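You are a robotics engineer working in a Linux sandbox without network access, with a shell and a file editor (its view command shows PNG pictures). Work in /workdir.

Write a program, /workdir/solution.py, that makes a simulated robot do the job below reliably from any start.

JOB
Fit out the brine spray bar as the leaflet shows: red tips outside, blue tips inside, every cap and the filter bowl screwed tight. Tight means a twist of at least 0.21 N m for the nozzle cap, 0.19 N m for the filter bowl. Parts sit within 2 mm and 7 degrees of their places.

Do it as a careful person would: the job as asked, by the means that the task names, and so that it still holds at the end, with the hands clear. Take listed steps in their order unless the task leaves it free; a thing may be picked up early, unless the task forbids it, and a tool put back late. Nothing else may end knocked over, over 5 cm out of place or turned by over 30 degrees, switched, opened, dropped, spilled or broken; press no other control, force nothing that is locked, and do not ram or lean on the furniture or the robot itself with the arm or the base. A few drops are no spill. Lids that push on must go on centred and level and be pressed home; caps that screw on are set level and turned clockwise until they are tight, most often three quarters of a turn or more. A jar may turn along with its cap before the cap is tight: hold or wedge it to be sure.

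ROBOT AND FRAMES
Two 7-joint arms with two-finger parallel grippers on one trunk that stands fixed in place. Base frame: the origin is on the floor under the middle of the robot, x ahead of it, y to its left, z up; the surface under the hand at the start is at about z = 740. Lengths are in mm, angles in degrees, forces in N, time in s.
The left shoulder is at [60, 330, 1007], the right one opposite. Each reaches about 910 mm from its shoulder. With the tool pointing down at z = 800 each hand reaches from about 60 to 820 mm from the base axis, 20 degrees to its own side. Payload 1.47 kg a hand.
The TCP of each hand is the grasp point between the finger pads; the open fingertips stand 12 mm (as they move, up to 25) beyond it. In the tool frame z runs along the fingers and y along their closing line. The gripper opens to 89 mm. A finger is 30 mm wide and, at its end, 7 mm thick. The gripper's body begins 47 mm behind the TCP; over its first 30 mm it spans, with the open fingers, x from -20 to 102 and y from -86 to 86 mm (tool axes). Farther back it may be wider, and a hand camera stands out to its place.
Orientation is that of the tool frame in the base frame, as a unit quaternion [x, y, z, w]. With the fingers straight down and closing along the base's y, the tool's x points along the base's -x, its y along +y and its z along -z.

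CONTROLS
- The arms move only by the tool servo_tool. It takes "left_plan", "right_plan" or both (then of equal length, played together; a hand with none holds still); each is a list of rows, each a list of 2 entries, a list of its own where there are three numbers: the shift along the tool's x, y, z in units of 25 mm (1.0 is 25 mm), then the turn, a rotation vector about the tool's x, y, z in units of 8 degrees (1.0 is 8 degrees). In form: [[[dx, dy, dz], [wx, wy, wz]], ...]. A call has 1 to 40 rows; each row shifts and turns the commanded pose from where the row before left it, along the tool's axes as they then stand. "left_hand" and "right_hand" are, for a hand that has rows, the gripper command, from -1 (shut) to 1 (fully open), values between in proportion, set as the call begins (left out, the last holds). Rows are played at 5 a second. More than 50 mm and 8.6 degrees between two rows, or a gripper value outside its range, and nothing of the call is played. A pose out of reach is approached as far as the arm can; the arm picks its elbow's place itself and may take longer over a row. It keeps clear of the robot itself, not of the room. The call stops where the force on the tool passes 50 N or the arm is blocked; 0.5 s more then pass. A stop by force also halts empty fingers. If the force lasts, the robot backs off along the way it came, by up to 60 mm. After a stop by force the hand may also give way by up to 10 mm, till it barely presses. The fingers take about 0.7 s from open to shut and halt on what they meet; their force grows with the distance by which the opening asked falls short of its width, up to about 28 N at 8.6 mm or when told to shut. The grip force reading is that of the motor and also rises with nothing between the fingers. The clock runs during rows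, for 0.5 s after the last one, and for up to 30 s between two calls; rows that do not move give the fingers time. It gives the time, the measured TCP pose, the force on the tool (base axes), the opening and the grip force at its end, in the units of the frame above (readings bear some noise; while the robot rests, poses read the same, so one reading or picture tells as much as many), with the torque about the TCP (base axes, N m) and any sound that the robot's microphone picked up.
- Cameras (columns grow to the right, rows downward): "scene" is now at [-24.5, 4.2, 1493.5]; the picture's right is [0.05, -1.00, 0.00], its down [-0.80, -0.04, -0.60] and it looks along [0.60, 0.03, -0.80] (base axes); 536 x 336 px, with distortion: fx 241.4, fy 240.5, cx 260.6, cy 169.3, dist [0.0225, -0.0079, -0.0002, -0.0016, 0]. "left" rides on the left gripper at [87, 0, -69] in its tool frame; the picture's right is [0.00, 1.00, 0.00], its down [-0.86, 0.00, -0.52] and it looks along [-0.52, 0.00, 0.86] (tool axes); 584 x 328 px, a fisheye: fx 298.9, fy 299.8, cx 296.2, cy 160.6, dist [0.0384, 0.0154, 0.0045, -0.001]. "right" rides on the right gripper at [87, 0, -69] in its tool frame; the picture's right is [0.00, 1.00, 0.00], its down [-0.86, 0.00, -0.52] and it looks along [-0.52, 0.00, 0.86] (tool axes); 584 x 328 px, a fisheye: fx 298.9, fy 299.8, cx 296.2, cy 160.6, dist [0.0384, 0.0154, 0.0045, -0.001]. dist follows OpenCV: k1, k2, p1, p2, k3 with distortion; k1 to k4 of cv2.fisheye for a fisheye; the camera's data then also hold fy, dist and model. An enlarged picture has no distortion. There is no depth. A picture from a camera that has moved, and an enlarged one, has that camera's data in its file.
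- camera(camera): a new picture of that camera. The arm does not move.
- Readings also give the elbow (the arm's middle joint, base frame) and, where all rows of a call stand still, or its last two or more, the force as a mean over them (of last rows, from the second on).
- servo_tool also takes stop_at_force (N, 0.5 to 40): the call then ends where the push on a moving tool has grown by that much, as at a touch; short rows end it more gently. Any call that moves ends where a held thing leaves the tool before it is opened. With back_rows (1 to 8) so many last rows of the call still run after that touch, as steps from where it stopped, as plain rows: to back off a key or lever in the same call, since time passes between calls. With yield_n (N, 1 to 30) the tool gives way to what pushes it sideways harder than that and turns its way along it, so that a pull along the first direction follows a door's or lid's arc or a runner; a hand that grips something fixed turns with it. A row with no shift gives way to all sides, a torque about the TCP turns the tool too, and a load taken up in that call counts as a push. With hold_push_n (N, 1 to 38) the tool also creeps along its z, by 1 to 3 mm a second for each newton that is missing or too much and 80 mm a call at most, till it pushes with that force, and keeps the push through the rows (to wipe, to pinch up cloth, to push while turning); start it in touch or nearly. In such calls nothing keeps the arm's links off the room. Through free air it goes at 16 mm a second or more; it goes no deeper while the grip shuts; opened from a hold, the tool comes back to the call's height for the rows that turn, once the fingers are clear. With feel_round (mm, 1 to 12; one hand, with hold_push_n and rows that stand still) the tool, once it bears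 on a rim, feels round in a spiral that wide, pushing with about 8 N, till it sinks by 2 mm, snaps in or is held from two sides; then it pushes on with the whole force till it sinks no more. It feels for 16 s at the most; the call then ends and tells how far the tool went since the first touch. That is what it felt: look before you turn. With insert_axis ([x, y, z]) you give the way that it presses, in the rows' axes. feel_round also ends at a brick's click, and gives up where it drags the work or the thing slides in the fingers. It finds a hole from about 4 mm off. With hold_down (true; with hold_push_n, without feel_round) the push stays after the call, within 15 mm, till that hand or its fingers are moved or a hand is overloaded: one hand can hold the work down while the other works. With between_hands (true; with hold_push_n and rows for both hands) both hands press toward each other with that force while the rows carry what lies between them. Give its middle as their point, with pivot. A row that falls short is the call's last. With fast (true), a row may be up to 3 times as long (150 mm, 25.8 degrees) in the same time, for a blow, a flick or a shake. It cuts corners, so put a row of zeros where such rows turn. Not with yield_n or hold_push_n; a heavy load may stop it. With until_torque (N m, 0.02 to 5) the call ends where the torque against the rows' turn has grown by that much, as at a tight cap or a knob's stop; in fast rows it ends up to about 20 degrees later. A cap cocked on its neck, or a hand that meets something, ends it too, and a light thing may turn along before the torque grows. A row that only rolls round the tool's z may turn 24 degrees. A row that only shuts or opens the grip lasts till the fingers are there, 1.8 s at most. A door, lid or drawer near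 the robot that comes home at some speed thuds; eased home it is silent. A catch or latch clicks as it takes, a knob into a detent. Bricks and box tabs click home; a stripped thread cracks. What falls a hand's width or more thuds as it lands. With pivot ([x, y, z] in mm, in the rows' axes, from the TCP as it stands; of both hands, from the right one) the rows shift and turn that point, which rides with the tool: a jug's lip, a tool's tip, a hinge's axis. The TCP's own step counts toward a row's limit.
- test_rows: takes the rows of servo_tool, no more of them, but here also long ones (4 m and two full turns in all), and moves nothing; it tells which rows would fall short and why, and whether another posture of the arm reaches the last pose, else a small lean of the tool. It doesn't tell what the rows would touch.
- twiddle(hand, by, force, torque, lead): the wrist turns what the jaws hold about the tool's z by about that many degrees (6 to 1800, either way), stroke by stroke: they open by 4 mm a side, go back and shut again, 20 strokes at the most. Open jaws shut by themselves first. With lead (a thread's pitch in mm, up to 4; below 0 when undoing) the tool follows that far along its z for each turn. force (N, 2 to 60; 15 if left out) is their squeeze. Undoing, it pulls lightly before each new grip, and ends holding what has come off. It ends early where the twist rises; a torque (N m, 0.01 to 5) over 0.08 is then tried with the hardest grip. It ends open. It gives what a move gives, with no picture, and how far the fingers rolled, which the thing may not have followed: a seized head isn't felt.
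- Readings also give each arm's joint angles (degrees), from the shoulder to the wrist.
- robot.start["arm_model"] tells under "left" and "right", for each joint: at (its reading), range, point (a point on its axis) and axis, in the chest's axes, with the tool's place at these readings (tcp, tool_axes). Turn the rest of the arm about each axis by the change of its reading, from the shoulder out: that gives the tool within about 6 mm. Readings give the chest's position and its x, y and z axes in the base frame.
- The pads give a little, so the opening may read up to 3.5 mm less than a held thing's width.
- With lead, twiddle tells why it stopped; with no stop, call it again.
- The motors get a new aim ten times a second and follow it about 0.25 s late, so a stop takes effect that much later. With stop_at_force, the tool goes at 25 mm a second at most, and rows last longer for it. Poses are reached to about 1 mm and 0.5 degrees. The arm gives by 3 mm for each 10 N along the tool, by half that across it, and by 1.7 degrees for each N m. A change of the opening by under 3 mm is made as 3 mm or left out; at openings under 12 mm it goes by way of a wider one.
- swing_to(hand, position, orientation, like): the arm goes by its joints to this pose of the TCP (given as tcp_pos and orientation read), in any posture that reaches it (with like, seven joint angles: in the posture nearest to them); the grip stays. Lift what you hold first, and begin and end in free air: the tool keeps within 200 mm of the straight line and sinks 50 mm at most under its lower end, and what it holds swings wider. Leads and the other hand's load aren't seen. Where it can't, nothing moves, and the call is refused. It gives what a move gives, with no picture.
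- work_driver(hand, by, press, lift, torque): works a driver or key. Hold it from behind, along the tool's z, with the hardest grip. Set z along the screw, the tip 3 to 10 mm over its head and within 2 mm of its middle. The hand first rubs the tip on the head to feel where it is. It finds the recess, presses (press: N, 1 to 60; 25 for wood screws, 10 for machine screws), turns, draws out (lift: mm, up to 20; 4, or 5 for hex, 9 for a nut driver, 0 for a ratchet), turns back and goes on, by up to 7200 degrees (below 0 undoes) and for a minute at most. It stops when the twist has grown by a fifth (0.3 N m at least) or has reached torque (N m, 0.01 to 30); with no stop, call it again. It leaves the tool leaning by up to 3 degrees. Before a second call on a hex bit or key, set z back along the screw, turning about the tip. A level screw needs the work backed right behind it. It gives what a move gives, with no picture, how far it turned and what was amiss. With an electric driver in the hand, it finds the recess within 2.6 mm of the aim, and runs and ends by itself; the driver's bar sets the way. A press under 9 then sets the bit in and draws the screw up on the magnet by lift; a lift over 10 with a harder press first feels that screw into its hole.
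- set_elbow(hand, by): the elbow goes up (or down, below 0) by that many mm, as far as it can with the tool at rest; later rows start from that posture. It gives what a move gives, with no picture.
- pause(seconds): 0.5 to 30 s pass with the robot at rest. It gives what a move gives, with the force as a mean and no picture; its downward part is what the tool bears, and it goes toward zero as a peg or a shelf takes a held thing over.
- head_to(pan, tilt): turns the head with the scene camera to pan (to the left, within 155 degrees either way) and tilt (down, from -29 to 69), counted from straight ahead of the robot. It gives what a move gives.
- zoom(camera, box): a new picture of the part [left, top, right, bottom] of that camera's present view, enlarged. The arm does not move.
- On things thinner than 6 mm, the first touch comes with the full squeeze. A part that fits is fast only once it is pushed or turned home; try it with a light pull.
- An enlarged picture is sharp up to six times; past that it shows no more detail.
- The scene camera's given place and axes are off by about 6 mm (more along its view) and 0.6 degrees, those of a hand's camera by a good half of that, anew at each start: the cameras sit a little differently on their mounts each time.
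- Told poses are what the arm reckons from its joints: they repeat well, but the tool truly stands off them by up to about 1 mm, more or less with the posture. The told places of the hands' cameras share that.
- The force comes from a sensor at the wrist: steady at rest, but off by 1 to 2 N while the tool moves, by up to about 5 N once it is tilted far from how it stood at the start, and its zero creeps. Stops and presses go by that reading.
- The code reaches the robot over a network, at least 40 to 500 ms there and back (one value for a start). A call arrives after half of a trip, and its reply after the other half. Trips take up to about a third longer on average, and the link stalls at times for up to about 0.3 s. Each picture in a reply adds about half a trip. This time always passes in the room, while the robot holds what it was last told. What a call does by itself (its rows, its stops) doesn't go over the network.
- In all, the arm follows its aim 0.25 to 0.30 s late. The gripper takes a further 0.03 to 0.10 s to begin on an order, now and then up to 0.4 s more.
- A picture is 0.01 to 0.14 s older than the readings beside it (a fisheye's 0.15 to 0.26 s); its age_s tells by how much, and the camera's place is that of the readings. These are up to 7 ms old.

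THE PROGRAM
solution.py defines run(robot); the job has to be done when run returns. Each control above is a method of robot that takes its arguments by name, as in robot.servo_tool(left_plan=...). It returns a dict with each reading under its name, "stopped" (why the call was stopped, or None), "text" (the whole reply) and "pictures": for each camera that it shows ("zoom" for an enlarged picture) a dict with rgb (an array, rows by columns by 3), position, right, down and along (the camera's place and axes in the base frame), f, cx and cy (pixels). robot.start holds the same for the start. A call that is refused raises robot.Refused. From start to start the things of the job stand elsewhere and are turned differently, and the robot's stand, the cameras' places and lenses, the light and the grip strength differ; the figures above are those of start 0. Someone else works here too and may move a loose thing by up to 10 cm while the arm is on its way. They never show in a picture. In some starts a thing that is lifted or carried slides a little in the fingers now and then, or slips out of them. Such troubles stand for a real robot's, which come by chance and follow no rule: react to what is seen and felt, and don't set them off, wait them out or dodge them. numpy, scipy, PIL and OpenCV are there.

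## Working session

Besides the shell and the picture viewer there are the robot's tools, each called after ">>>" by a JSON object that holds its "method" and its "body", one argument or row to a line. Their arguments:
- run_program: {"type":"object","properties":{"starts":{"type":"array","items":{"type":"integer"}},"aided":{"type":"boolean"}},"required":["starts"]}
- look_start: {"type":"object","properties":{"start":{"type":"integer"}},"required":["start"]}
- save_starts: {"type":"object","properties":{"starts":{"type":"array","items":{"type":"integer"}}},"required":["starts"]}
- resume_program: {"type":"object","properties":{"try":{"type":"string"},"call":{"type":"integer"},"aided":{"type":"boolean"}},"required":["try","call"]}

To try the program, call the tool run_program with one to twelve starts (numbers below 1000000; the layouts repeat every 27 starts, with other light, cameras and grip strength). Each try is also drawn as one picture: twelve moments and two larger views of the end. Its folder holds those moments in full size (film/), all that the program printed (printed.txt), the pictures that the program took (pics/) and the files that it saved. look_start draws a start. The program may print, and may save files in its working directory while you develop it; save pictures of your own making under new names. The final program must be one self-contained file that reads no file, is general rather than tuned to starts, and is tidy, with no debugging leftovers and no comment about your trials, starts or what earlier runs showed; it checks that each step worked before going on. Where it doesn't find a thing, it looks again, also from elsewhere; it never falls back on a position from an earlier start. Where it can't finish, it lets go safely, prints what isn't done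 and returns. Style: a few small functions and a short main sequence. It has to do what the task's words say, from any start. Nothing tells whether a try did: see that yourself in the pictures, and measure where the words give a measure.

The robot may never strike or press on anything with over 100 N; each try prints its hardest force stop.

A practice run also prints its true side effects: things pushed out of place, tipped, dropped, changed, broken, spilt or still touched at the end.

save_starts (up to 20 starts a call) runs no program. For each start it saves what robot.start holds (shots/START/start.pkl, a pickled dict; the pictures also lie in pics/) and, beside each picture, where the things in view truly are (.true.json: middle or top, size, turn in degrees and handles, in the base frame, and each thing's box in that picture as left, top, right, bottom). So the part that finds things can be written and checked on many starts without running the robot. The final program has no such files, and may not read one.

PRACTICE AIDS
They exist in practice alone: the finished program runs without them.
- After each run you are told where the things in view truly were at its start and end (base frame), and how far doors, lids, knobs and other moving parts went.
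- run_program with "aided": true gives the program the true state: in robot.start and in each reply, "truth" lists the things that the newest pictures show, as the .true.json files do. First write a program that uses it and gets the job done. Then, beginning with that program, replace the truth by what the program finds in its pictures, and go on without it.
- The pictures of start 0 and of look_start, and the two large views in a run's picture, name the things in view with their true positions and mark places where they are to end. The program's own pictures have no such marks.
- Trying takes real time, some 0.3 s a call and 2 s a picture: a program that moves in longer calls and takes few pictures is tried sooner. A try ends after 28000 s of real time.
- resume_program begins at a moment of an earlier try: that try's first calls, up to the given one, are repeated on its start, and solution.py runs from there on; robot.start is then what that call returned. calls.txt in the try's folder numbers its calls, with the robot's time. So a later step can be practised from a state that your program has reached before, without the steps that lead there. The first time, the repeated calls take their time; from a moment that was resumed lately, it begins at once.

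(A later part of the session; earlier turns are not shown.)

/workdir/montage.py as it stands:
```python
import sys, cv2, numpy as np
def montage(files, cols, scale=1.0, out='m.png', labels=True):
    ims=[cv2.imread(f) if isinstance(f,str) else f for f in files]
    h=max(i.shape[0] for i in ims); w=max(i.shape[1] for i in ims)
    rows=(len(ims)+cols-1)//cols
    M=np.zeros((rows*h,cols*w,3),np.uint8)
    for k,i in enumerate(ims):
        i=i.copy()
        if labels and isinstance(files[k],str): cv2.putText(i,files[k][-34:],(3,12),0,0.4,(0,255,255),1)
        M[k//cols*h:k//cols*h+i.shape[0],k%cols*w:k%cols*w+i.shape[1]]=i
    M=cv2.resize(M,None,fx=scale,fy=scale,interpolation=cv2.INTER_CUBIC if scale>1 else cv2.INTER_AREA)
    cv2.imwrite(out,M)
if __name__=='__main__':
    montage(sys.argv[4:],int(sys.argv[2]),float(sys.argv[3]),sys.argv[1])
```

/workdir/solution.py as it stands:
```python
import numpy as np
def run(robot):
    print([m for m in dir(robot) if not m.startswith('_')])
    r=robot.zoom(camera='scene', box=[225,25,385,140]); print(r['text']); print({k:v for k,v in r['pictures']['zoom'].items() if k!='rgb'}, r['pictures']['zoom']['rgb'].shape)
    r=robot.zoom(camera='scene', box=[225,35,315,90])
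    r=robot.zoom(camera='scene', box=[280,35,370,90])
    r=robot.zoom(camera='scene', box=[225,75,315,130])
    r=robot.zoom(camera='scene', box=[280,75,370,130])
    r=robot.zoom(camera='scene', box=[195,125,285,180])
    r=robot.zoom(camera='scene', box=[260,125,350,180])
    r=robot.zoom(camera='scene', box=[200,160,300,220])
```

View /workdir/v/a.png

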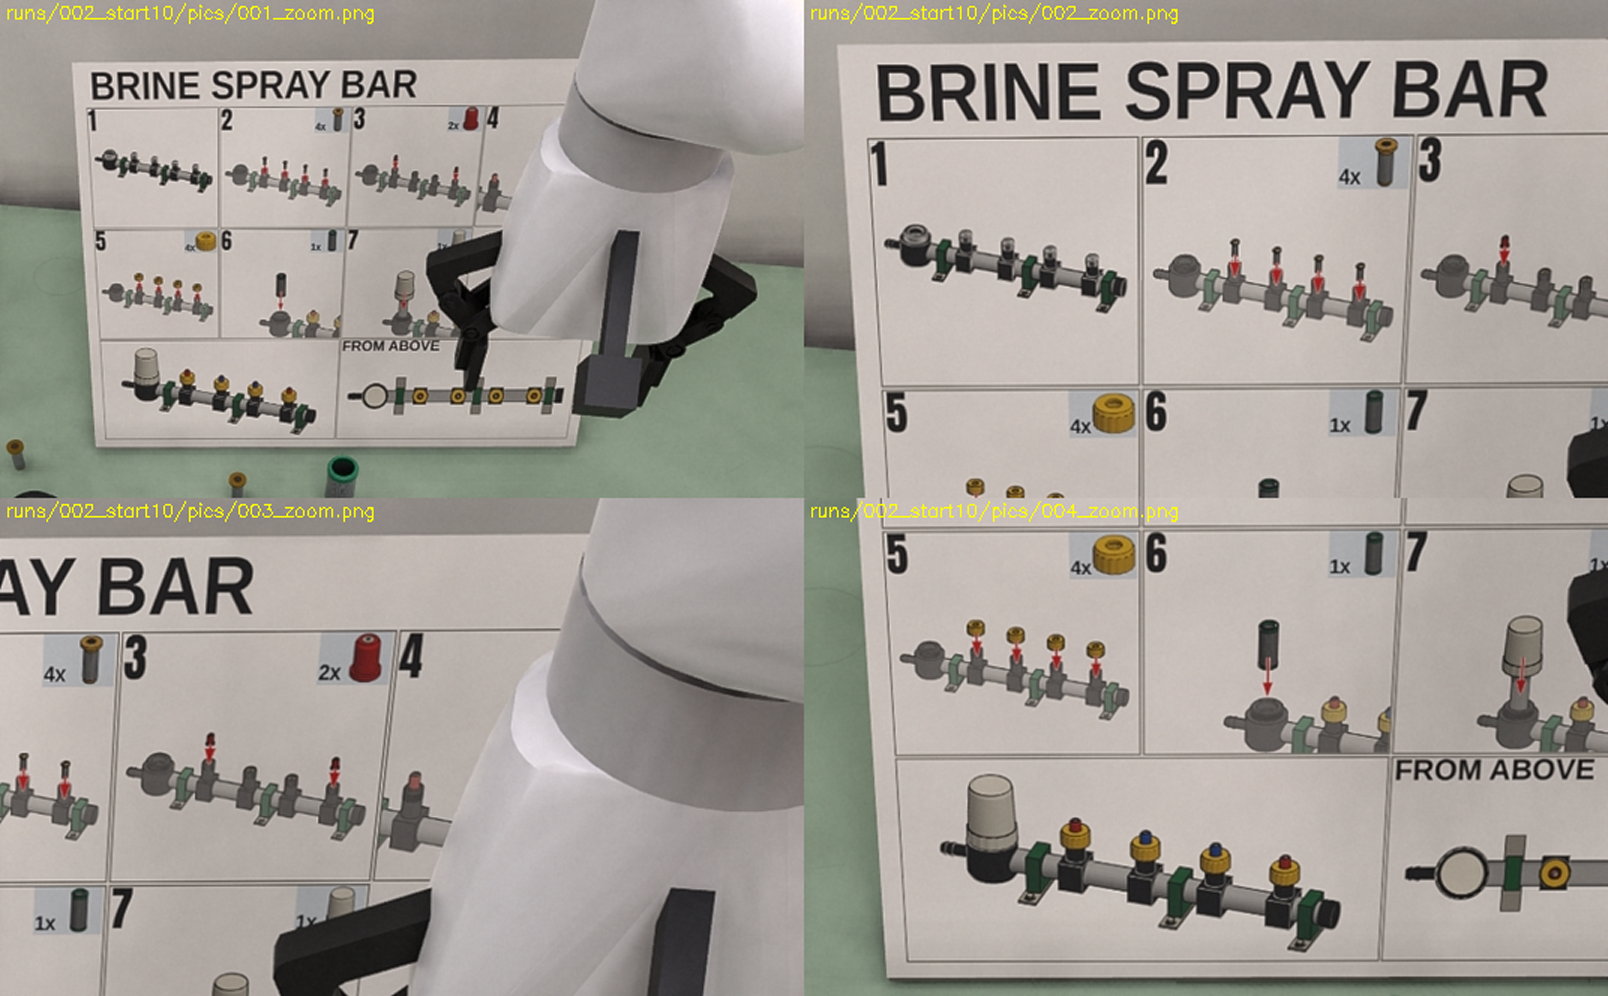

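View /workdir/v/b.png

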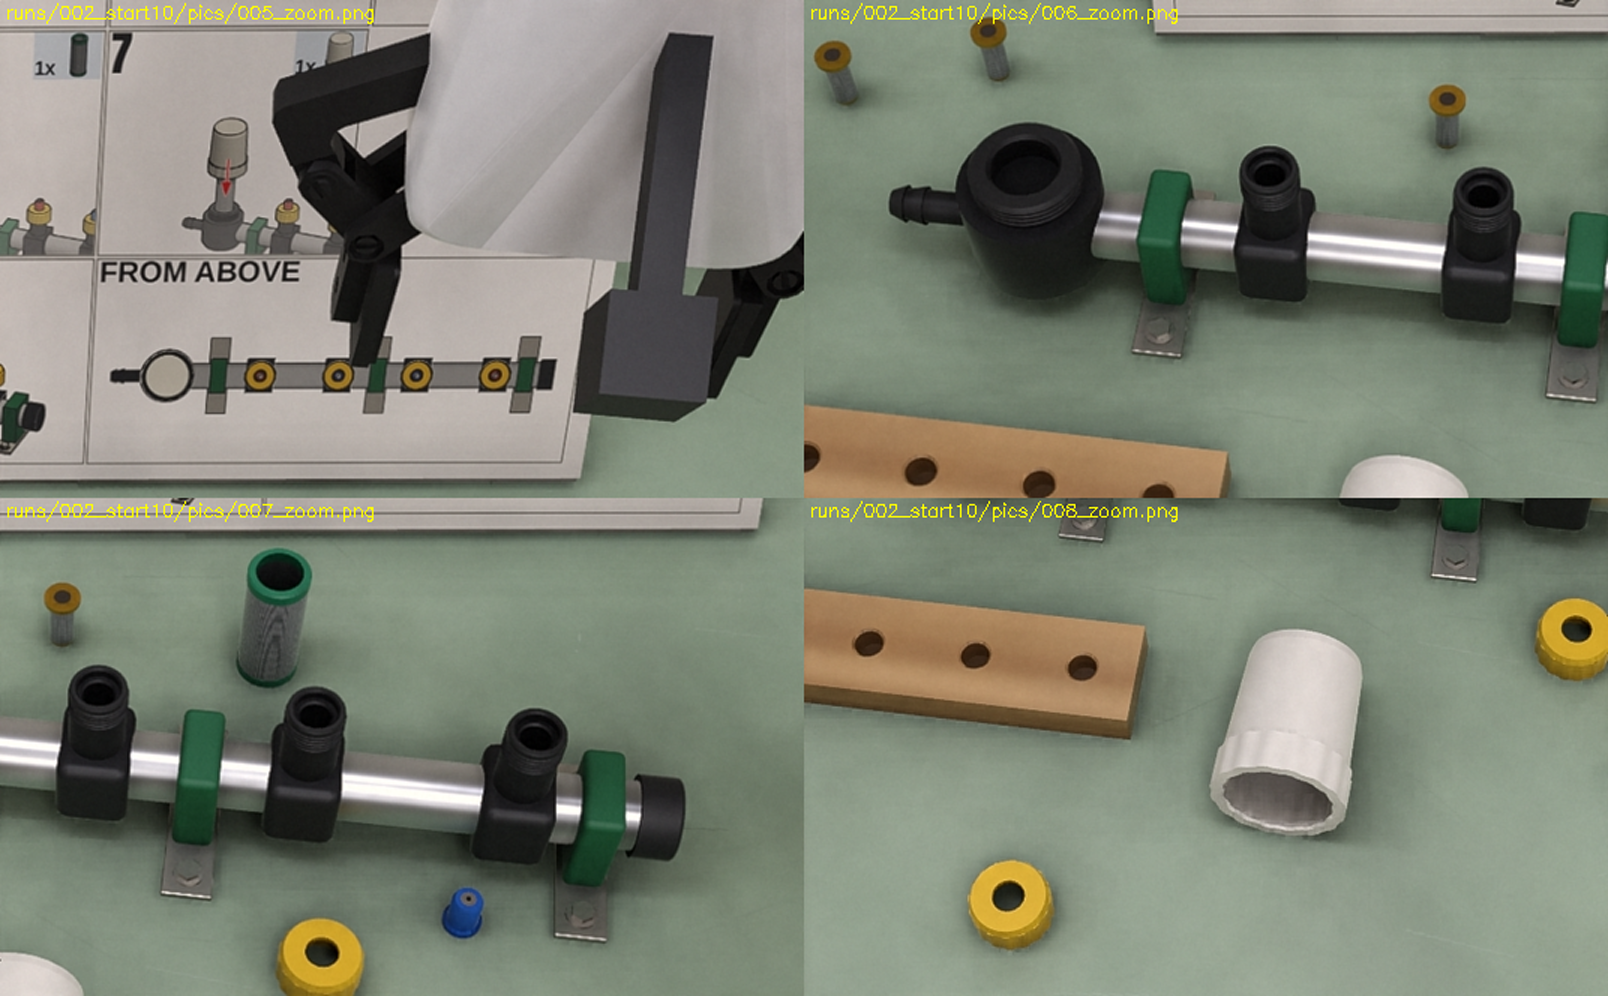

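View /workdir/runs/002_start10/film.png

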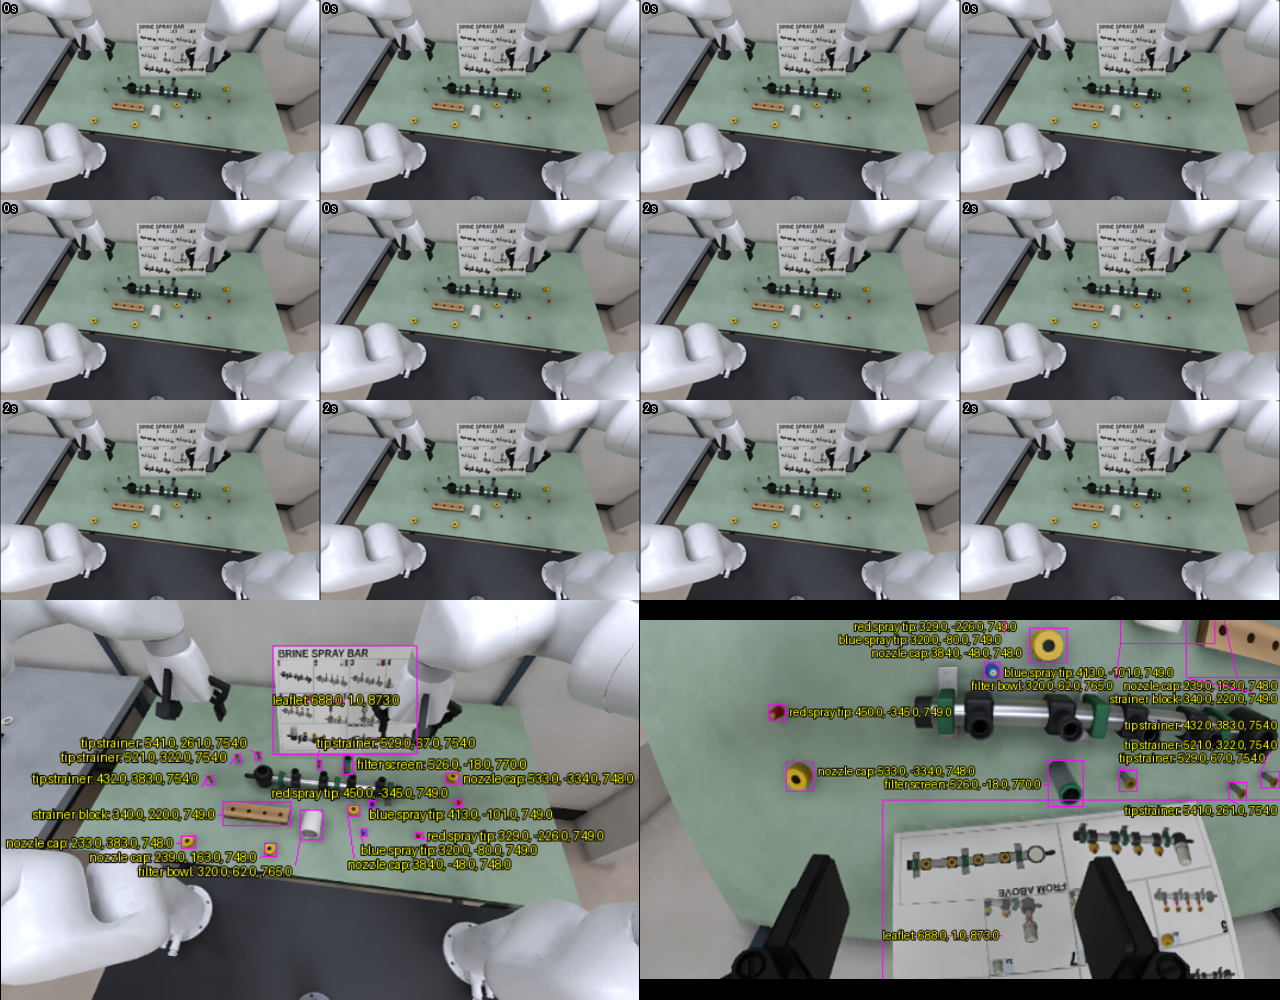

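```bash
cd /workdir; mkdir -p dev; cat > dev/base.py <<'EOF'
import numpy as np, cv2, time, pickle
from scipy.spatial.transform import Rotation as Rot

def down(yaw=0.0):
    return Rot.from_euler('z', yaw, degrees=True).as_matrix() @ np.diag([-1.0, 1.0, -1.0])

class Bot:
    def __init__(s, robot):
        s.r = robot; s.last = robot.start; s.log=[]
    def call(s, name, quiet=False, **kw):
        t=time.time()
        r = getattr(s.r, name)(**kw)
        if 'left_tcp_pos' in r: s.last = r
        s.log.append((name, {k:v for k,v in kw.items() if 'plan' not in k}, r))
        return r
    def pose(s, h):
        return np.array(s.last[h+'_tcp_pos'], float), Rot.from_quat(s.last[h+'_orientation']).as_matrix()
    def rows(s, h, way, step=45.0, turn=8.0):
        p, R = s.pose(h); rows=[]
        for q, Q in way:
            q=np.array(q,float); Q = R if Q is None else Q
            w = Rot.from_matrix(R.T@Q).as_rotvec()
            n = max(1, int(np.ceil(max(np.linalg.norm(q-p)/step, np.degrees(np.linalg.norm(w))/turn))))
            d=(q-p)/n
            for i in range(n):
                rows.append([(R.T@d/25).tolist(), (np.degrees(w)/n/8).tolist()])
                R = R@Rot.from_rotvec(w/n).as_matrix()
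            p=q
        return rows
    def go(s, h, *way, grip=None, step=45.0, rest=0, **kw):
        rows = s.rows(h, way, step)+[[[0,0,0],[0,0,0]]]*rest
        for i in range(0,len(rows),40):
            a={h+'_plan':rows[i:i+40]}
            if grip is not None: a[h+'_hand']=float(np.clip(grip/44.5-1,-1,1))
            r=s.call('servo_tool', **a, **kw)
        return r
    def show(s,h,tag=''):
        r=s.last
        print(tag,'t',r['time_s'],r[h+'_tcp_pos'],r[h+'_orientation'],'F',r[h+'_force'],'T',r[h+'_torque'],'w',r[h+'_width'],'gf',r[h+'_grip_force'],'q',r[h+'_joint angles'],'stop',r['stopped'],list(r.get('pictures',{})))
    def save(s,name='log.pkl'):
        pickle.dump(s.log,open(name,'wb'))
EOF
cat > dev/e1.py <<'EOF'
def run(robot):
    b=Bot(robot)
    print(robot.start.get('truth'))
    t=time.time()
    r=b.go('left',([520,100,900],down(0))); print(r['text']); b.show('left'); print(r.keys())
    r=b.call('camera',camera='left'); print(r['text'], r.keys())
    r=b.call('zoom',camera='left',box=[196,100,396,212]); print(r['text'], r.keys())
    r=b.go('left',([600,40,880],down(0)),grip=15); b.show('left')
    r=b.call('zoom',camera='left',box=[196,100,396,212]); print(r['text'])
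    r=b.call('zoom',camera='left',box=[196,170,396,282]); print(r['text'])
    r=b.call('test_rows',left_plan=[[[-8,-8,0],[0,0,0]],[[0,0,0],[0,0,5]]]); print(r['text'], r)
    r=b.call('test_rows',left_plan=[[[0,0,0],[0,0,5]],[[0,0,0],[0,0,5]],[[0,0,0],[0,0,-15]]]); print(r['text'])
    r=b.call('pause',seconds=0.5); print(r['text'])
    b.save()
EOF
cat dev/base.py dev/e1.py > solution.py
```

```text
(no output)
```

>>> {"method": "run_program", "body": {
  "starts": [0],
  "aided": true
}}

```text
start 0: the program ran to its end; ended at 4 s after 9 calls; force stops 0; side effects: none; picture: runs/003_start0/film.png
truly, at the start (base frame, mm): tip strainer middle [635.0, 181.0, 754.0], turned 34.0 degrees; red spray tip middle [379.0, 20.0, 749.0], turned 159.0 degrees; tip strainer middle [662.0, 4.0, 754.0], turned -173.0 degrees; blue spray tip middle [468.0, -294.0, 749.0], turned -24.0 degrees; tip strainer middle [580.0, -23.0, 754.0], turned -102.0 degrees; blue spray tip middle [420.0, 6.0, 749.0], turned -18.0 degrees; tip strainer middle [515.0, -2.0, 754.0], turned -176.0 degrees; red spray tip middle [373.0, -152.0, 749.0], turned 180.0 degrees; filter screen middle [680.0, -55.0, 770.0], turned 82.0 degrees; nozzle cap middle [412.0, 195.0, 748.0], turned -174.0 degrees; nozzle cap middle [582.0, 281.0, 748.0], turned -59.0 degrees; nozzle cap middle [646.0, -205.0, 748.0], turned 155.0 degrees; nozzle cap middle [396.0, -202.0, 748.0], turned 135.0 degrees; filter bowl middle [486.0, 343.0, 765.0], turned -37.0 degrees; strainer block middle [490.0, 120.0, 749.0], turned -90.0 degrees
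truly, at the end (base frame, mm): tip strainer middle [635.0, 181.0, 754.0], turned 34.0 degrees; red spray tip middle [379.0, 20.0, 749.0], turned 159.0 degrees; tip strainer middle [662.0, 4.0, 754.0], turned -173.0 degrees; blue spray tip middle [468.0, -294.0, 749.0], turned -24.0 degrees; tip strainer middle [580.0, -23.0, 754.0], turned -102.0 degrees; blue spray tip middle [420.0, 6.0, 749.0], turned -18.0 degrees; tip strainer middle [515.0, -2.0, 754.0], turned -176.0 degrees; red spray tip middle [373.0, -152.0, 749.0], turned 180.0 degrees; filter screen middle [680.0, -55.0, 770.0], turned 82.0 degrees; nozzle cap middle [412.0, 195.0, 748.0], turned -174.0 degrees; nozzle cap middle [582.0, 281.0, 748.0], turned -59.0 degrees; nozzle cap middle [646.0, -205.0, 748.0], turned 155.0 degrees; nozzle cap middle [396.0, -202.0, 748.0], turned 135.0 degrees; filter bowl middle [486.0, 343.0, 765.0], turned -37.0 degrees; strainer block middle [490.0, 120.0, 749.0], turned -90.0 degrees; leaflet middle [863.0, 18.0, 873.0], turned -77.0 degrees
e': [420.0, 6.0, 749.0], 'size': [15.0, 15.0, 18.0], 'yaw': -18.0, 'tilt': 0, 'foot_top_z': [740.0, 758.0]}, {'name': 'tip strainer', 'centre': [515.0, -2.0, 754.0], 'size': [15.0, 15.0, 28.0], 'yaw': -176.0, 'tilt': 0, 'foot_top_z': [740.0, 768.0]}, {'name': 'red spray tip', 'centre': [373.0, -152.0, 749.0], 'size': [15.0, 15.0, 18.0], 'yaw': 180.0, 'tilt': 0, 'foot_top_z': [740.0, 758.0]}, {'name': 'filter screen', 'centre': [680.0, -55.0, 770.0], 'size': [25.0, 25.0, 60.0], 'yaw': 82.0, 'tilt': 0, 'foot_top_z': [740.0, 800.0]}, {'name': 'nozzle cap', 'centre': [412.0, 195.0, 748.0], 'size': [32.0, 32.0, 16.0], 'yaw': -174.0, 'tilt': 0, 'foot_top_z': [740.0, 756.0]}, {'name': 'nozzle cap', 'centre': [582.0, 281.0, 748.0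], 'size': [32.0, 32.0, 16.0], 'yaw': -59.0, 'tilt': 0, 'foot_top_z': [740.0, 756.0]}, {'name': 'nozzle cap', 'centre': [646.0, -205.0, 748.0], 'size': [32.0, 32.0, 16.0], 'yaw': 155.0, 'tilt': 0, 'foot_top_z': [740.0, 756.0]}, {'name': 'nozzle cap', 'centre': [396.0, -202.0, 748.0], 'size': [32.0, 32.0, 16.0], 'yaw': 135.0, 'tilt': 0, 'foot_top_z': [740.0, 756.0]}, {'name': 'filter bowl', 'centre': [486.0, 343.0, 765.0], 'size': [54.0, 54.0, 68.0], 'yaw': -37.0, 'tilt': 94, 'foot_top_z': [736.0, 795.0]}, {'name': 'strainer block', 'centre': [490.0, 120.0, 749.0], 'size': [180.0, 44.0, 18.0], 'yaw': -90.0, 'tilt': 0, 'foot_top_z': [740.0, 758.0]}, {'name': 'leaflet', 'centre': [863.0, 18.0, 873.0], 'size': [420.0, 193.0, 265.0], 'yaw': -77.0, 'tilt': 0, 'foot_top_z': [740.0, 1005.0]}], 'pictures': {}}
left hand would fall short: row 2, 3 (row 2: joint 7 at its end (1 is at the shoulder); short by 0.0 mm and 21.0 degrees; another posture of the arm reaches the last pose)
time_s: 4.4
left_tcp_pos: [599.4, 40.3, 880.8]
left_orientation: [0.001, 1.0, 0.001, 0.003]
left_force: [-0.2, 0.0, -0.1]
left_mean force: [-0.18, -0.03, -0.03]
left_torque: [0.0, -0.03, 0.0]
left_width: 14.8
left_grip_force: 0.1
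left_joint angles: [36.9, 32.2, -10.9, 87.7, 6.4, 60.5, -155.7]
left_elbow: [226.0, 218.1, 1227.0]
right_tcp_pos: [498.9, -282.6, 1013.2]
right_orientation: [0.0, 1.0, -0.001, 0.0]
right_force: [-0.2, 0.0, 0.3]
right_mean force: [-0.19, 0.09, 0.19]
right_torque: [0.0, -0.03, 0.0]
right_width: 88.9
right_grip_force: 0.0
right_joint angles: [73.9, -15.7, -61.4, 116.4, -14.5, 71.9, -162.0]
right_elbow: [89.0, -395.9, 1296.0]
chest position: [0.1, -0.0, 1006.9]
chest axes: [[1.0, 0.0, 0.0], [0.0, 1.0, 0.0], [0.0, 0.0, 1.0]]
head pan, tilt: [3.1, 53.1]
```

```bash
cd /workdir; ls runs/*start0 runs/*start0/pics
```

```text
runs/003_start0:
calls.txt
film
film.png
log.pkl
pics
printed.txt
solution.py

runs/003_start0/pics:
000_left.json
000_left.png
000_right.json
000_right.png
000_scene.json
000_scene.png
002_left.json
002_left.png
003_zoom.json
003_zoom.png
005_zoom.json
005_zoom.png
006_zoom.json
006_zoom.png
```

```bash
cd /workdir; cut -c1-420 runs/003_start0/printed.txt | grep -v '^right_\|^chest\|^head' | head -90; cat runs/003_start0/calls.txt; cat runs/003_start0/pics/00[2-6]*.json;  python3 montage.py v/a.png 2 1.3 runs/003_start0/pics/00[2-6]*.png
```

```text
[{'name': 'tip strainer', 'centre': [635.0, 181.0, 754.0], 'size': [15.0, 15.0, 28.0], 'yaw': 34.0, 'tilt': 0, 'foot_top_z': [740.0, 768.0]}, {'name': 'red spray tip', 'centre': [379.0, 20.0, 749.0], 'size': [15.0, 15.0, 18.0], 'yaw': 159.0, 'tilt': 0, 'foot_top_z': [740.0, 758.0]}, {'name': 'tip strainer', 'centre': [662.0, 4.0, 754.0], 'size': [15.0, 15.0, 28.0], 'yaw': -173.0, 'tilt': 0, 'foot_top_z': [740.0, 768.
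time_s: 1.4
left_tcp_pos: [520.3, 99.9, 900.2]
left_orientation: [0.0, 1.0, 0.001, -0.002]
left_force: [0.4, -0.1, 0.1]
left_torque: [0.0, 0.05, 0.0]
left_width: 88.9
left_grip_force: 0.0
left_joint angles: [39.4, 12.9, -13.6, 112.6, 3.6, 55.1, -156.1]
left_elbow: [157.2, 266.1, 1281.1]
left joints allow a turn about the tool's z of: [20.0, -360.0]
 t 1.4 [520.3, 99.9, 900.2] [0.0, 1.0, 0.001, -0.002] F [0.4, -0.1, 0.1] T [0.0, 0.05, 0.0] w 88.9 gf 0.0 q [39.4, 12.9, -13.6, 112.6, 3.6, 55.1, -156.1] stop None []
dict_keys(['stopped', 'text', 'time_s', 'left_tcp_pos', 'left_orientation', 'left_force', 'left_torque', 'left_width', 'left_grip_force', 'left_joint angles', 'left_elbow', 'right_tcp_pos', 'right_orientation', 'right_force', 'right_torque', 'right_width', 'right_grip_force', 'right_joint angles', 'right_elbow', "left joints allow a turn about the tool's z of", 'chest position', 'chest axes', 'head pan, tilt', 'truth
taken dict_keys(['stopped', 'text', 'taken', 'truth', 'pictures'])
2.79 times; it has an f, cx and cy of its own dict_keys(['stopped', 'text', '2.79 times; it has an f, cx and cy of its own', 'truth', 'pictures'])
 t 2.9 [600.0, 40.0, 880.9] [0.001, 1.0, 0.001, 0.002] F [0.4, -0.3, 0.4] T [0.04, 0.04, 0.0] w 14.8 gf 0.0 q [36.8, 32.5, -10.9, 87.2, 6.4, 60.8, -155.7] stop None []
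2.79 times; it has an f, cx and cy of its own
2.68 times; it has an f, cx and cy of its own
left hand would fall short: row 1, 2 (row 1: the arm is stretched; short by 177.0 mm and 0.0 degrees; no clear posture reaches the last pose from here) {'stopped': None, 'text': 'left hand would fall short: row 1, 2 (row 1: the arm is stretched; short by 177.0 mm and 0.0 degrees; no clear posture reaches the last pose from here)', 'left hand would fall short': 'row 1, 2 (row 1: the arm is stretched; short by 177.0 mm
left hand would fall short: row 2, 3 (row 2: joint 7 at its end (1 is at the shoulder); short by 0.0 mm and 21.0 degrees; another posture of the arm reaches the last pose)
time_s: 4.4
left_tcp_pos: [599.4, 40.3, 880.8]
left_orientation: [0.001, 1.0, 0.001, 0.003]
left_force: [-0.2, 0.0, -0.1]
left_mean force: [-0.18, -0.03, -0.03]
left_torque: [0.0, -0.03, 0.0]
left_width: 14.8
left_grip_force: 0.1
left_joint angles: [36.9, 32.2, -10.9, 87.7, 6.4, 60.5, -155.7]
left_elbow: [226.0, 218.1, 1227.0]
1 1.4 s servo_tool
2 1.5 s camera
3 1.6 s zoom
4 2.9 s servo_tool
5 3.0 s zoom
6 3.1 s zoom
7 3.2 s test_rows
8 3.3 s test_rows
9 4.4 s pause
{"position": [432.9, 100.1, 969.3], "right": [-0.001, 1.0, 0.0013], "down": [0.858, 0.0002, 0.5138], "along": [0.5138, 0.0017, -0.858], "f": 298.9, "cx": 296.2, "cy": 160.6, "fy": 299.8, "dist": [0.0384, 0.0154, 0.0045, -0.001], "model": "fisheye", "age_s": 0.234}{"position": [432.7, 99.9, 969.6], "right": [-0.0001, 1.0, -0.0001], "down": [0.857, 0.0002, 0.5155], "along": [0.5155, -0.0001, -0.857], "f": 833.7, "cx": 292.5, "cy": 305.6, "age_s": 0.23}{"position": [512.1, 40.3, 949.7], "right": [0.0008, 1.0, 0.0012], "down": [0.854, -0.0013, 0.5202], "along": [0.5202, 0.0006, -0.854], "f": 833.7, "cx": 292.5, "cy": 305.6, "age_s": 0.228}{"position":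 [511.8, 40.4, 949.5], "right": [0.001, 1.0, 0.0009], "down": [0.8538, -0.0013, 0.5205], "along": [0.5206, 0.0002, -0.8538], "f": 801.9, "cx": 292.5, "cy": 102.6, "age_s": 0.215}
```

View /workdir/v/a.png

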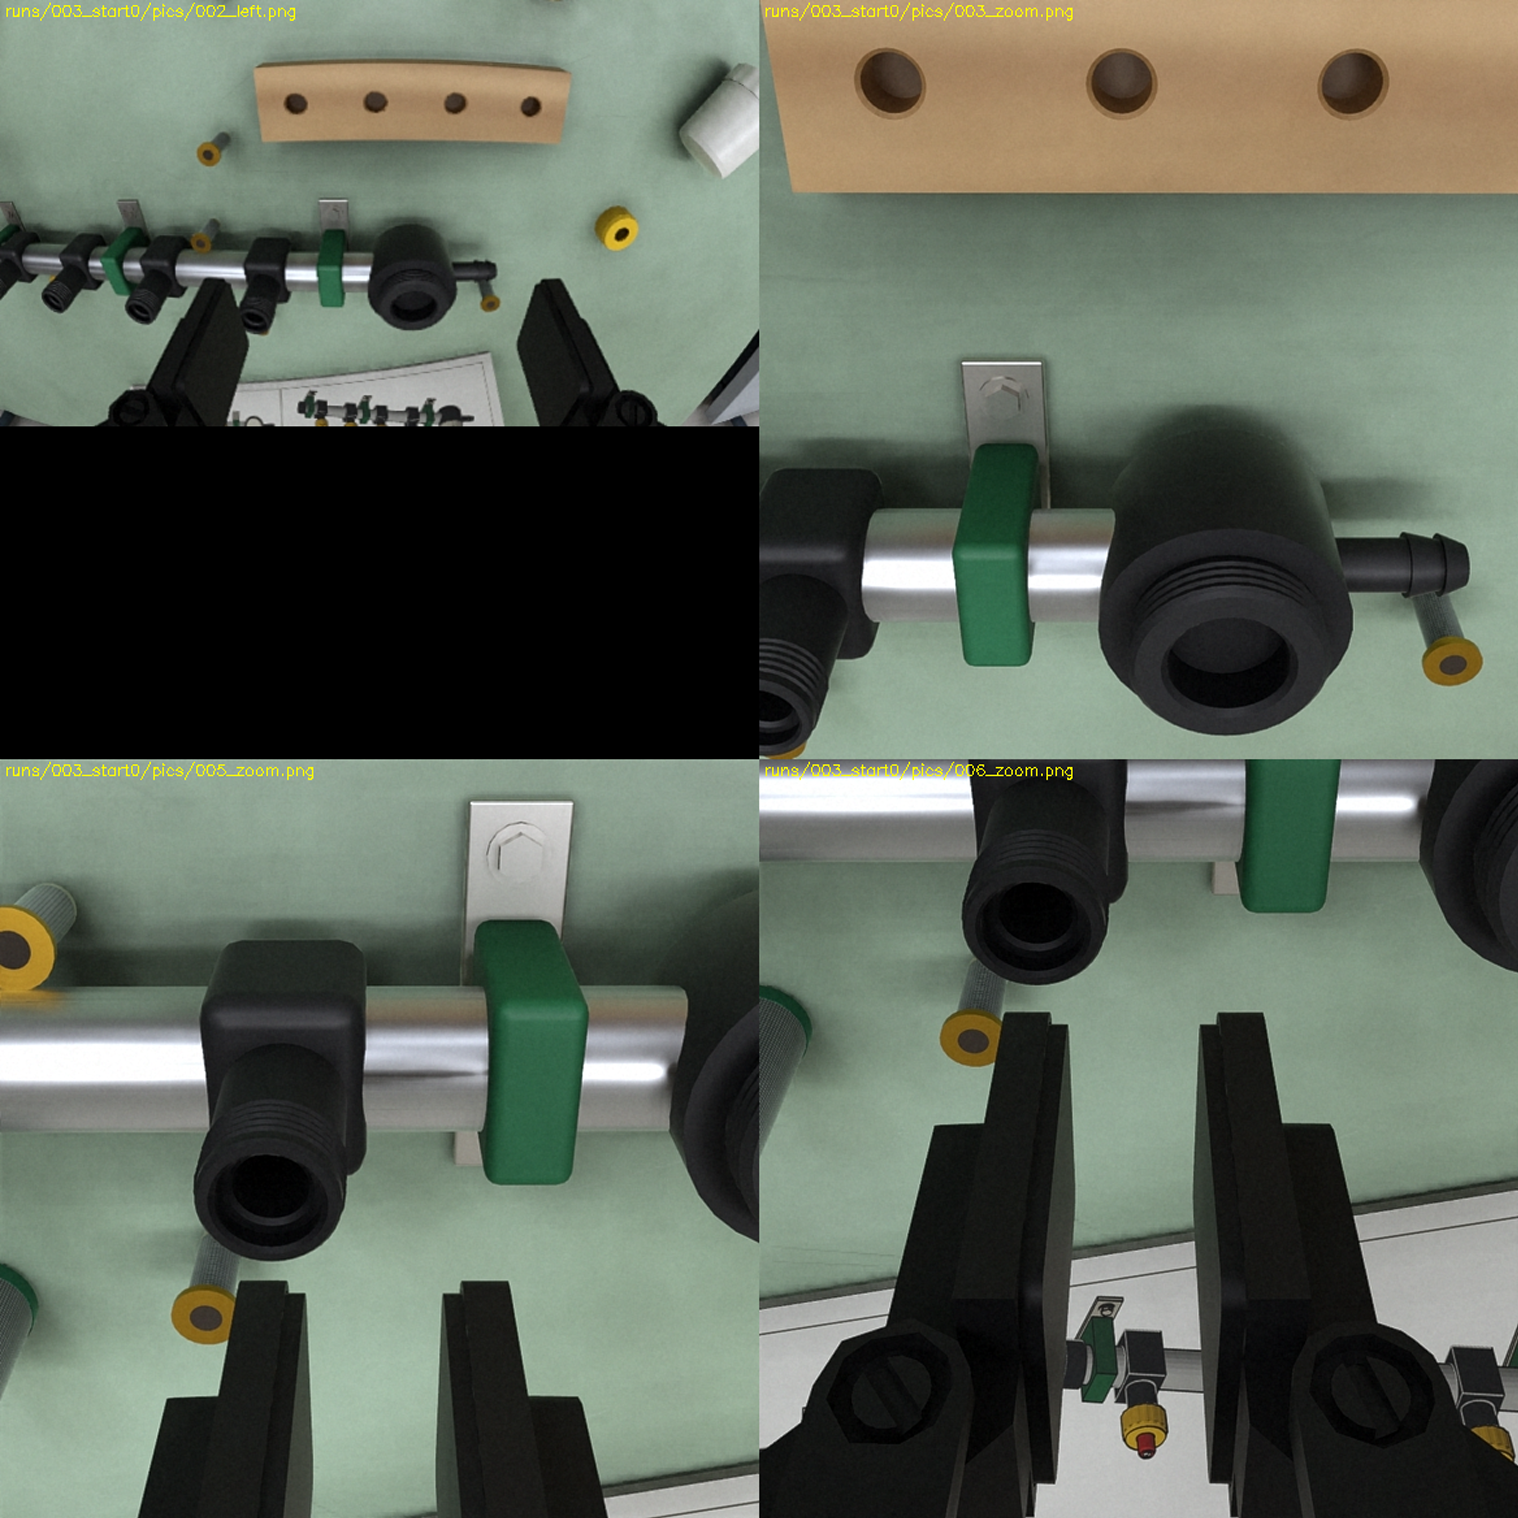

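```bash
cd /workdir; cat > dev/cam.py <<'EOF'
import numpy as np, cv2, json
def load(png):
    p=json.load(open(png[:-4]+'.json'))
    p={k:(np.array(v,float) if isinstance(v,list) else v) for k,v in p.items()}
    p['rgb']=cv2.imread(png)[:,:,::-1].copy()
    return p
def axes(p):
    M=np.array([p['right'],p['down'],p['along']],float).T
    u,_,v=np.linalg.svd(M); return u@v
def project(p,X):
    X=np.asarray(X,float); c=(X-p['position'])@axes(p)
    x,y=c[...,0]/c[...,2],c[...,1]/c[...,2]
    if p.get('model')=='fisheye':
        r=np.hypot(c[...,0],c[...,1])+1e-12; t=np.arctan2(r,c[...,2]); k=p['dist']
        td=t*(1+k[0]*t**2+k[1]*t**4+k[2]*t**6+k[3]*t**8); x,y=c[...,0]/r*td,c[...,1]/r*td
    elif 'dist' in p:
        k1,k2,p1,p2,k3=p['dist']; r2=x*x+y*y; g=1+k1*r2+k2*r2**2+k3*r2**3
        x,y=x*g+2*p1*x*y+p2*(r2+2*x*x), y*g+p1*(r2+2*y*y)+2*p2*x*y
    return np.stack([p['f']*x+p['cx'],p.get('fy',p['f'])*y+p['cy']],-1)
def ray(p,uv):
    uv=np.asarray(uv,float).reshape(-1,1,2)
    K=np.array([[p['f'],0,p['cx']],[0,p.get('fy',p['f']),p['cy']],[0,0,1]])
    if p.get('model')=='fisheye': n=cv2.fisheye.undistortPoints(uv,K,np.array(p['dist']))
    else: n=cv2.undistortPoints(uv,K,np.array(p['dist']) if 'dist' in p else None)
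    n=n.reshape(-1,2); d=np.c_[n,np.ones(len(n))]@axes(p).T
    return d/np.linalg.norm(d,axis=1)[:,None]
def onz(p,uv,z):
    d=ray(p,uv); return p['position']+d*((z-p['position'][2])/d[:,2])[:,None]
def tri(obs):
    A=np.zeros((3,3));b=np.zeros(3)
    for p,uv in obs:
        d=ray(p,uv)[0];M=np.eye(3)-np.outer(d,d);A+=M;b+=M@p['position']
    return np.linalg.solve(A,b)
def ortho(p,x0,x1,y0,y1,z,res=1.0):
    xs=np.arange(x1,x0,-res); ys=np.arange(y1,y0,-res)
    X,Y=np.meshgrid(xs,ys,indexing='ij')
    uv=project(p,np.stack([X,Y,np.full_like(X,z)],-1)).astype(np.float32)
    return cv2.remap(p['rgb'],uv[...,0],uv[...,1],cv2.INTER_LINEAR)
EOF
python3 - <<'EOF'
import sys; sys.path.insert(0,'dev')
from cam import *
from montage import montage
d='runs/003_start0/pics/'
a,b,c,e=[load(d+n+'.png') for n in ['002_left','003_zoom','005_zoom','006_zoom']]
print(tri([(a,(257/1.3,319/1.3)),(c,(269/1.3,(1196-759)/1.3))]))
print(tri([(a,(412/1.3,303/1.3)),(b,((1230-759)/1.3,663/1.3))]))
for uv in [(257,319),(142,311),(56,301)]: print(onz(a,np.array(uv)/1.3,820))
ims=[]
for s in range(20):
    p=load(f'shots/{s}/pics/000_scene.png')
    t=[t for c in ['scene','left','right'] for t in json.load(open(f'shots/{s}/pics/000_{c}.true.json'))['things'] if 'block' in t['name']]
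    bx,by=t[0]['centre'][:2] if t else (490,70)
    o=ortho(p,bx-200,bx+400,by-650,by+350,780,2.5)[:,:,::-1].copy()
    cv2.line(o,(0,int((400-120)/2.5)),(400,int((400-120)/2.5)),(0,0,255),1); cv2.line(o,(140,0),(140,300),(0,0,255),1)
    cv2.putText(o,f'{s} {bx} {by}',(3,14),0,.5,(0,255,255),1); ims.append(o)
montage(ims,4,1,'v/a.png')
EOF
```

```text
[601.04039696  24.08325334 815.38311645]
[443.45838408 101.14771746 958.70893965]
[[596.27602929  26.52679785 820.        ]]
[[597.34365564 -53.00072695 820.        ]]
[[ 597.90995034 -131.51372699  820.        ]]
```

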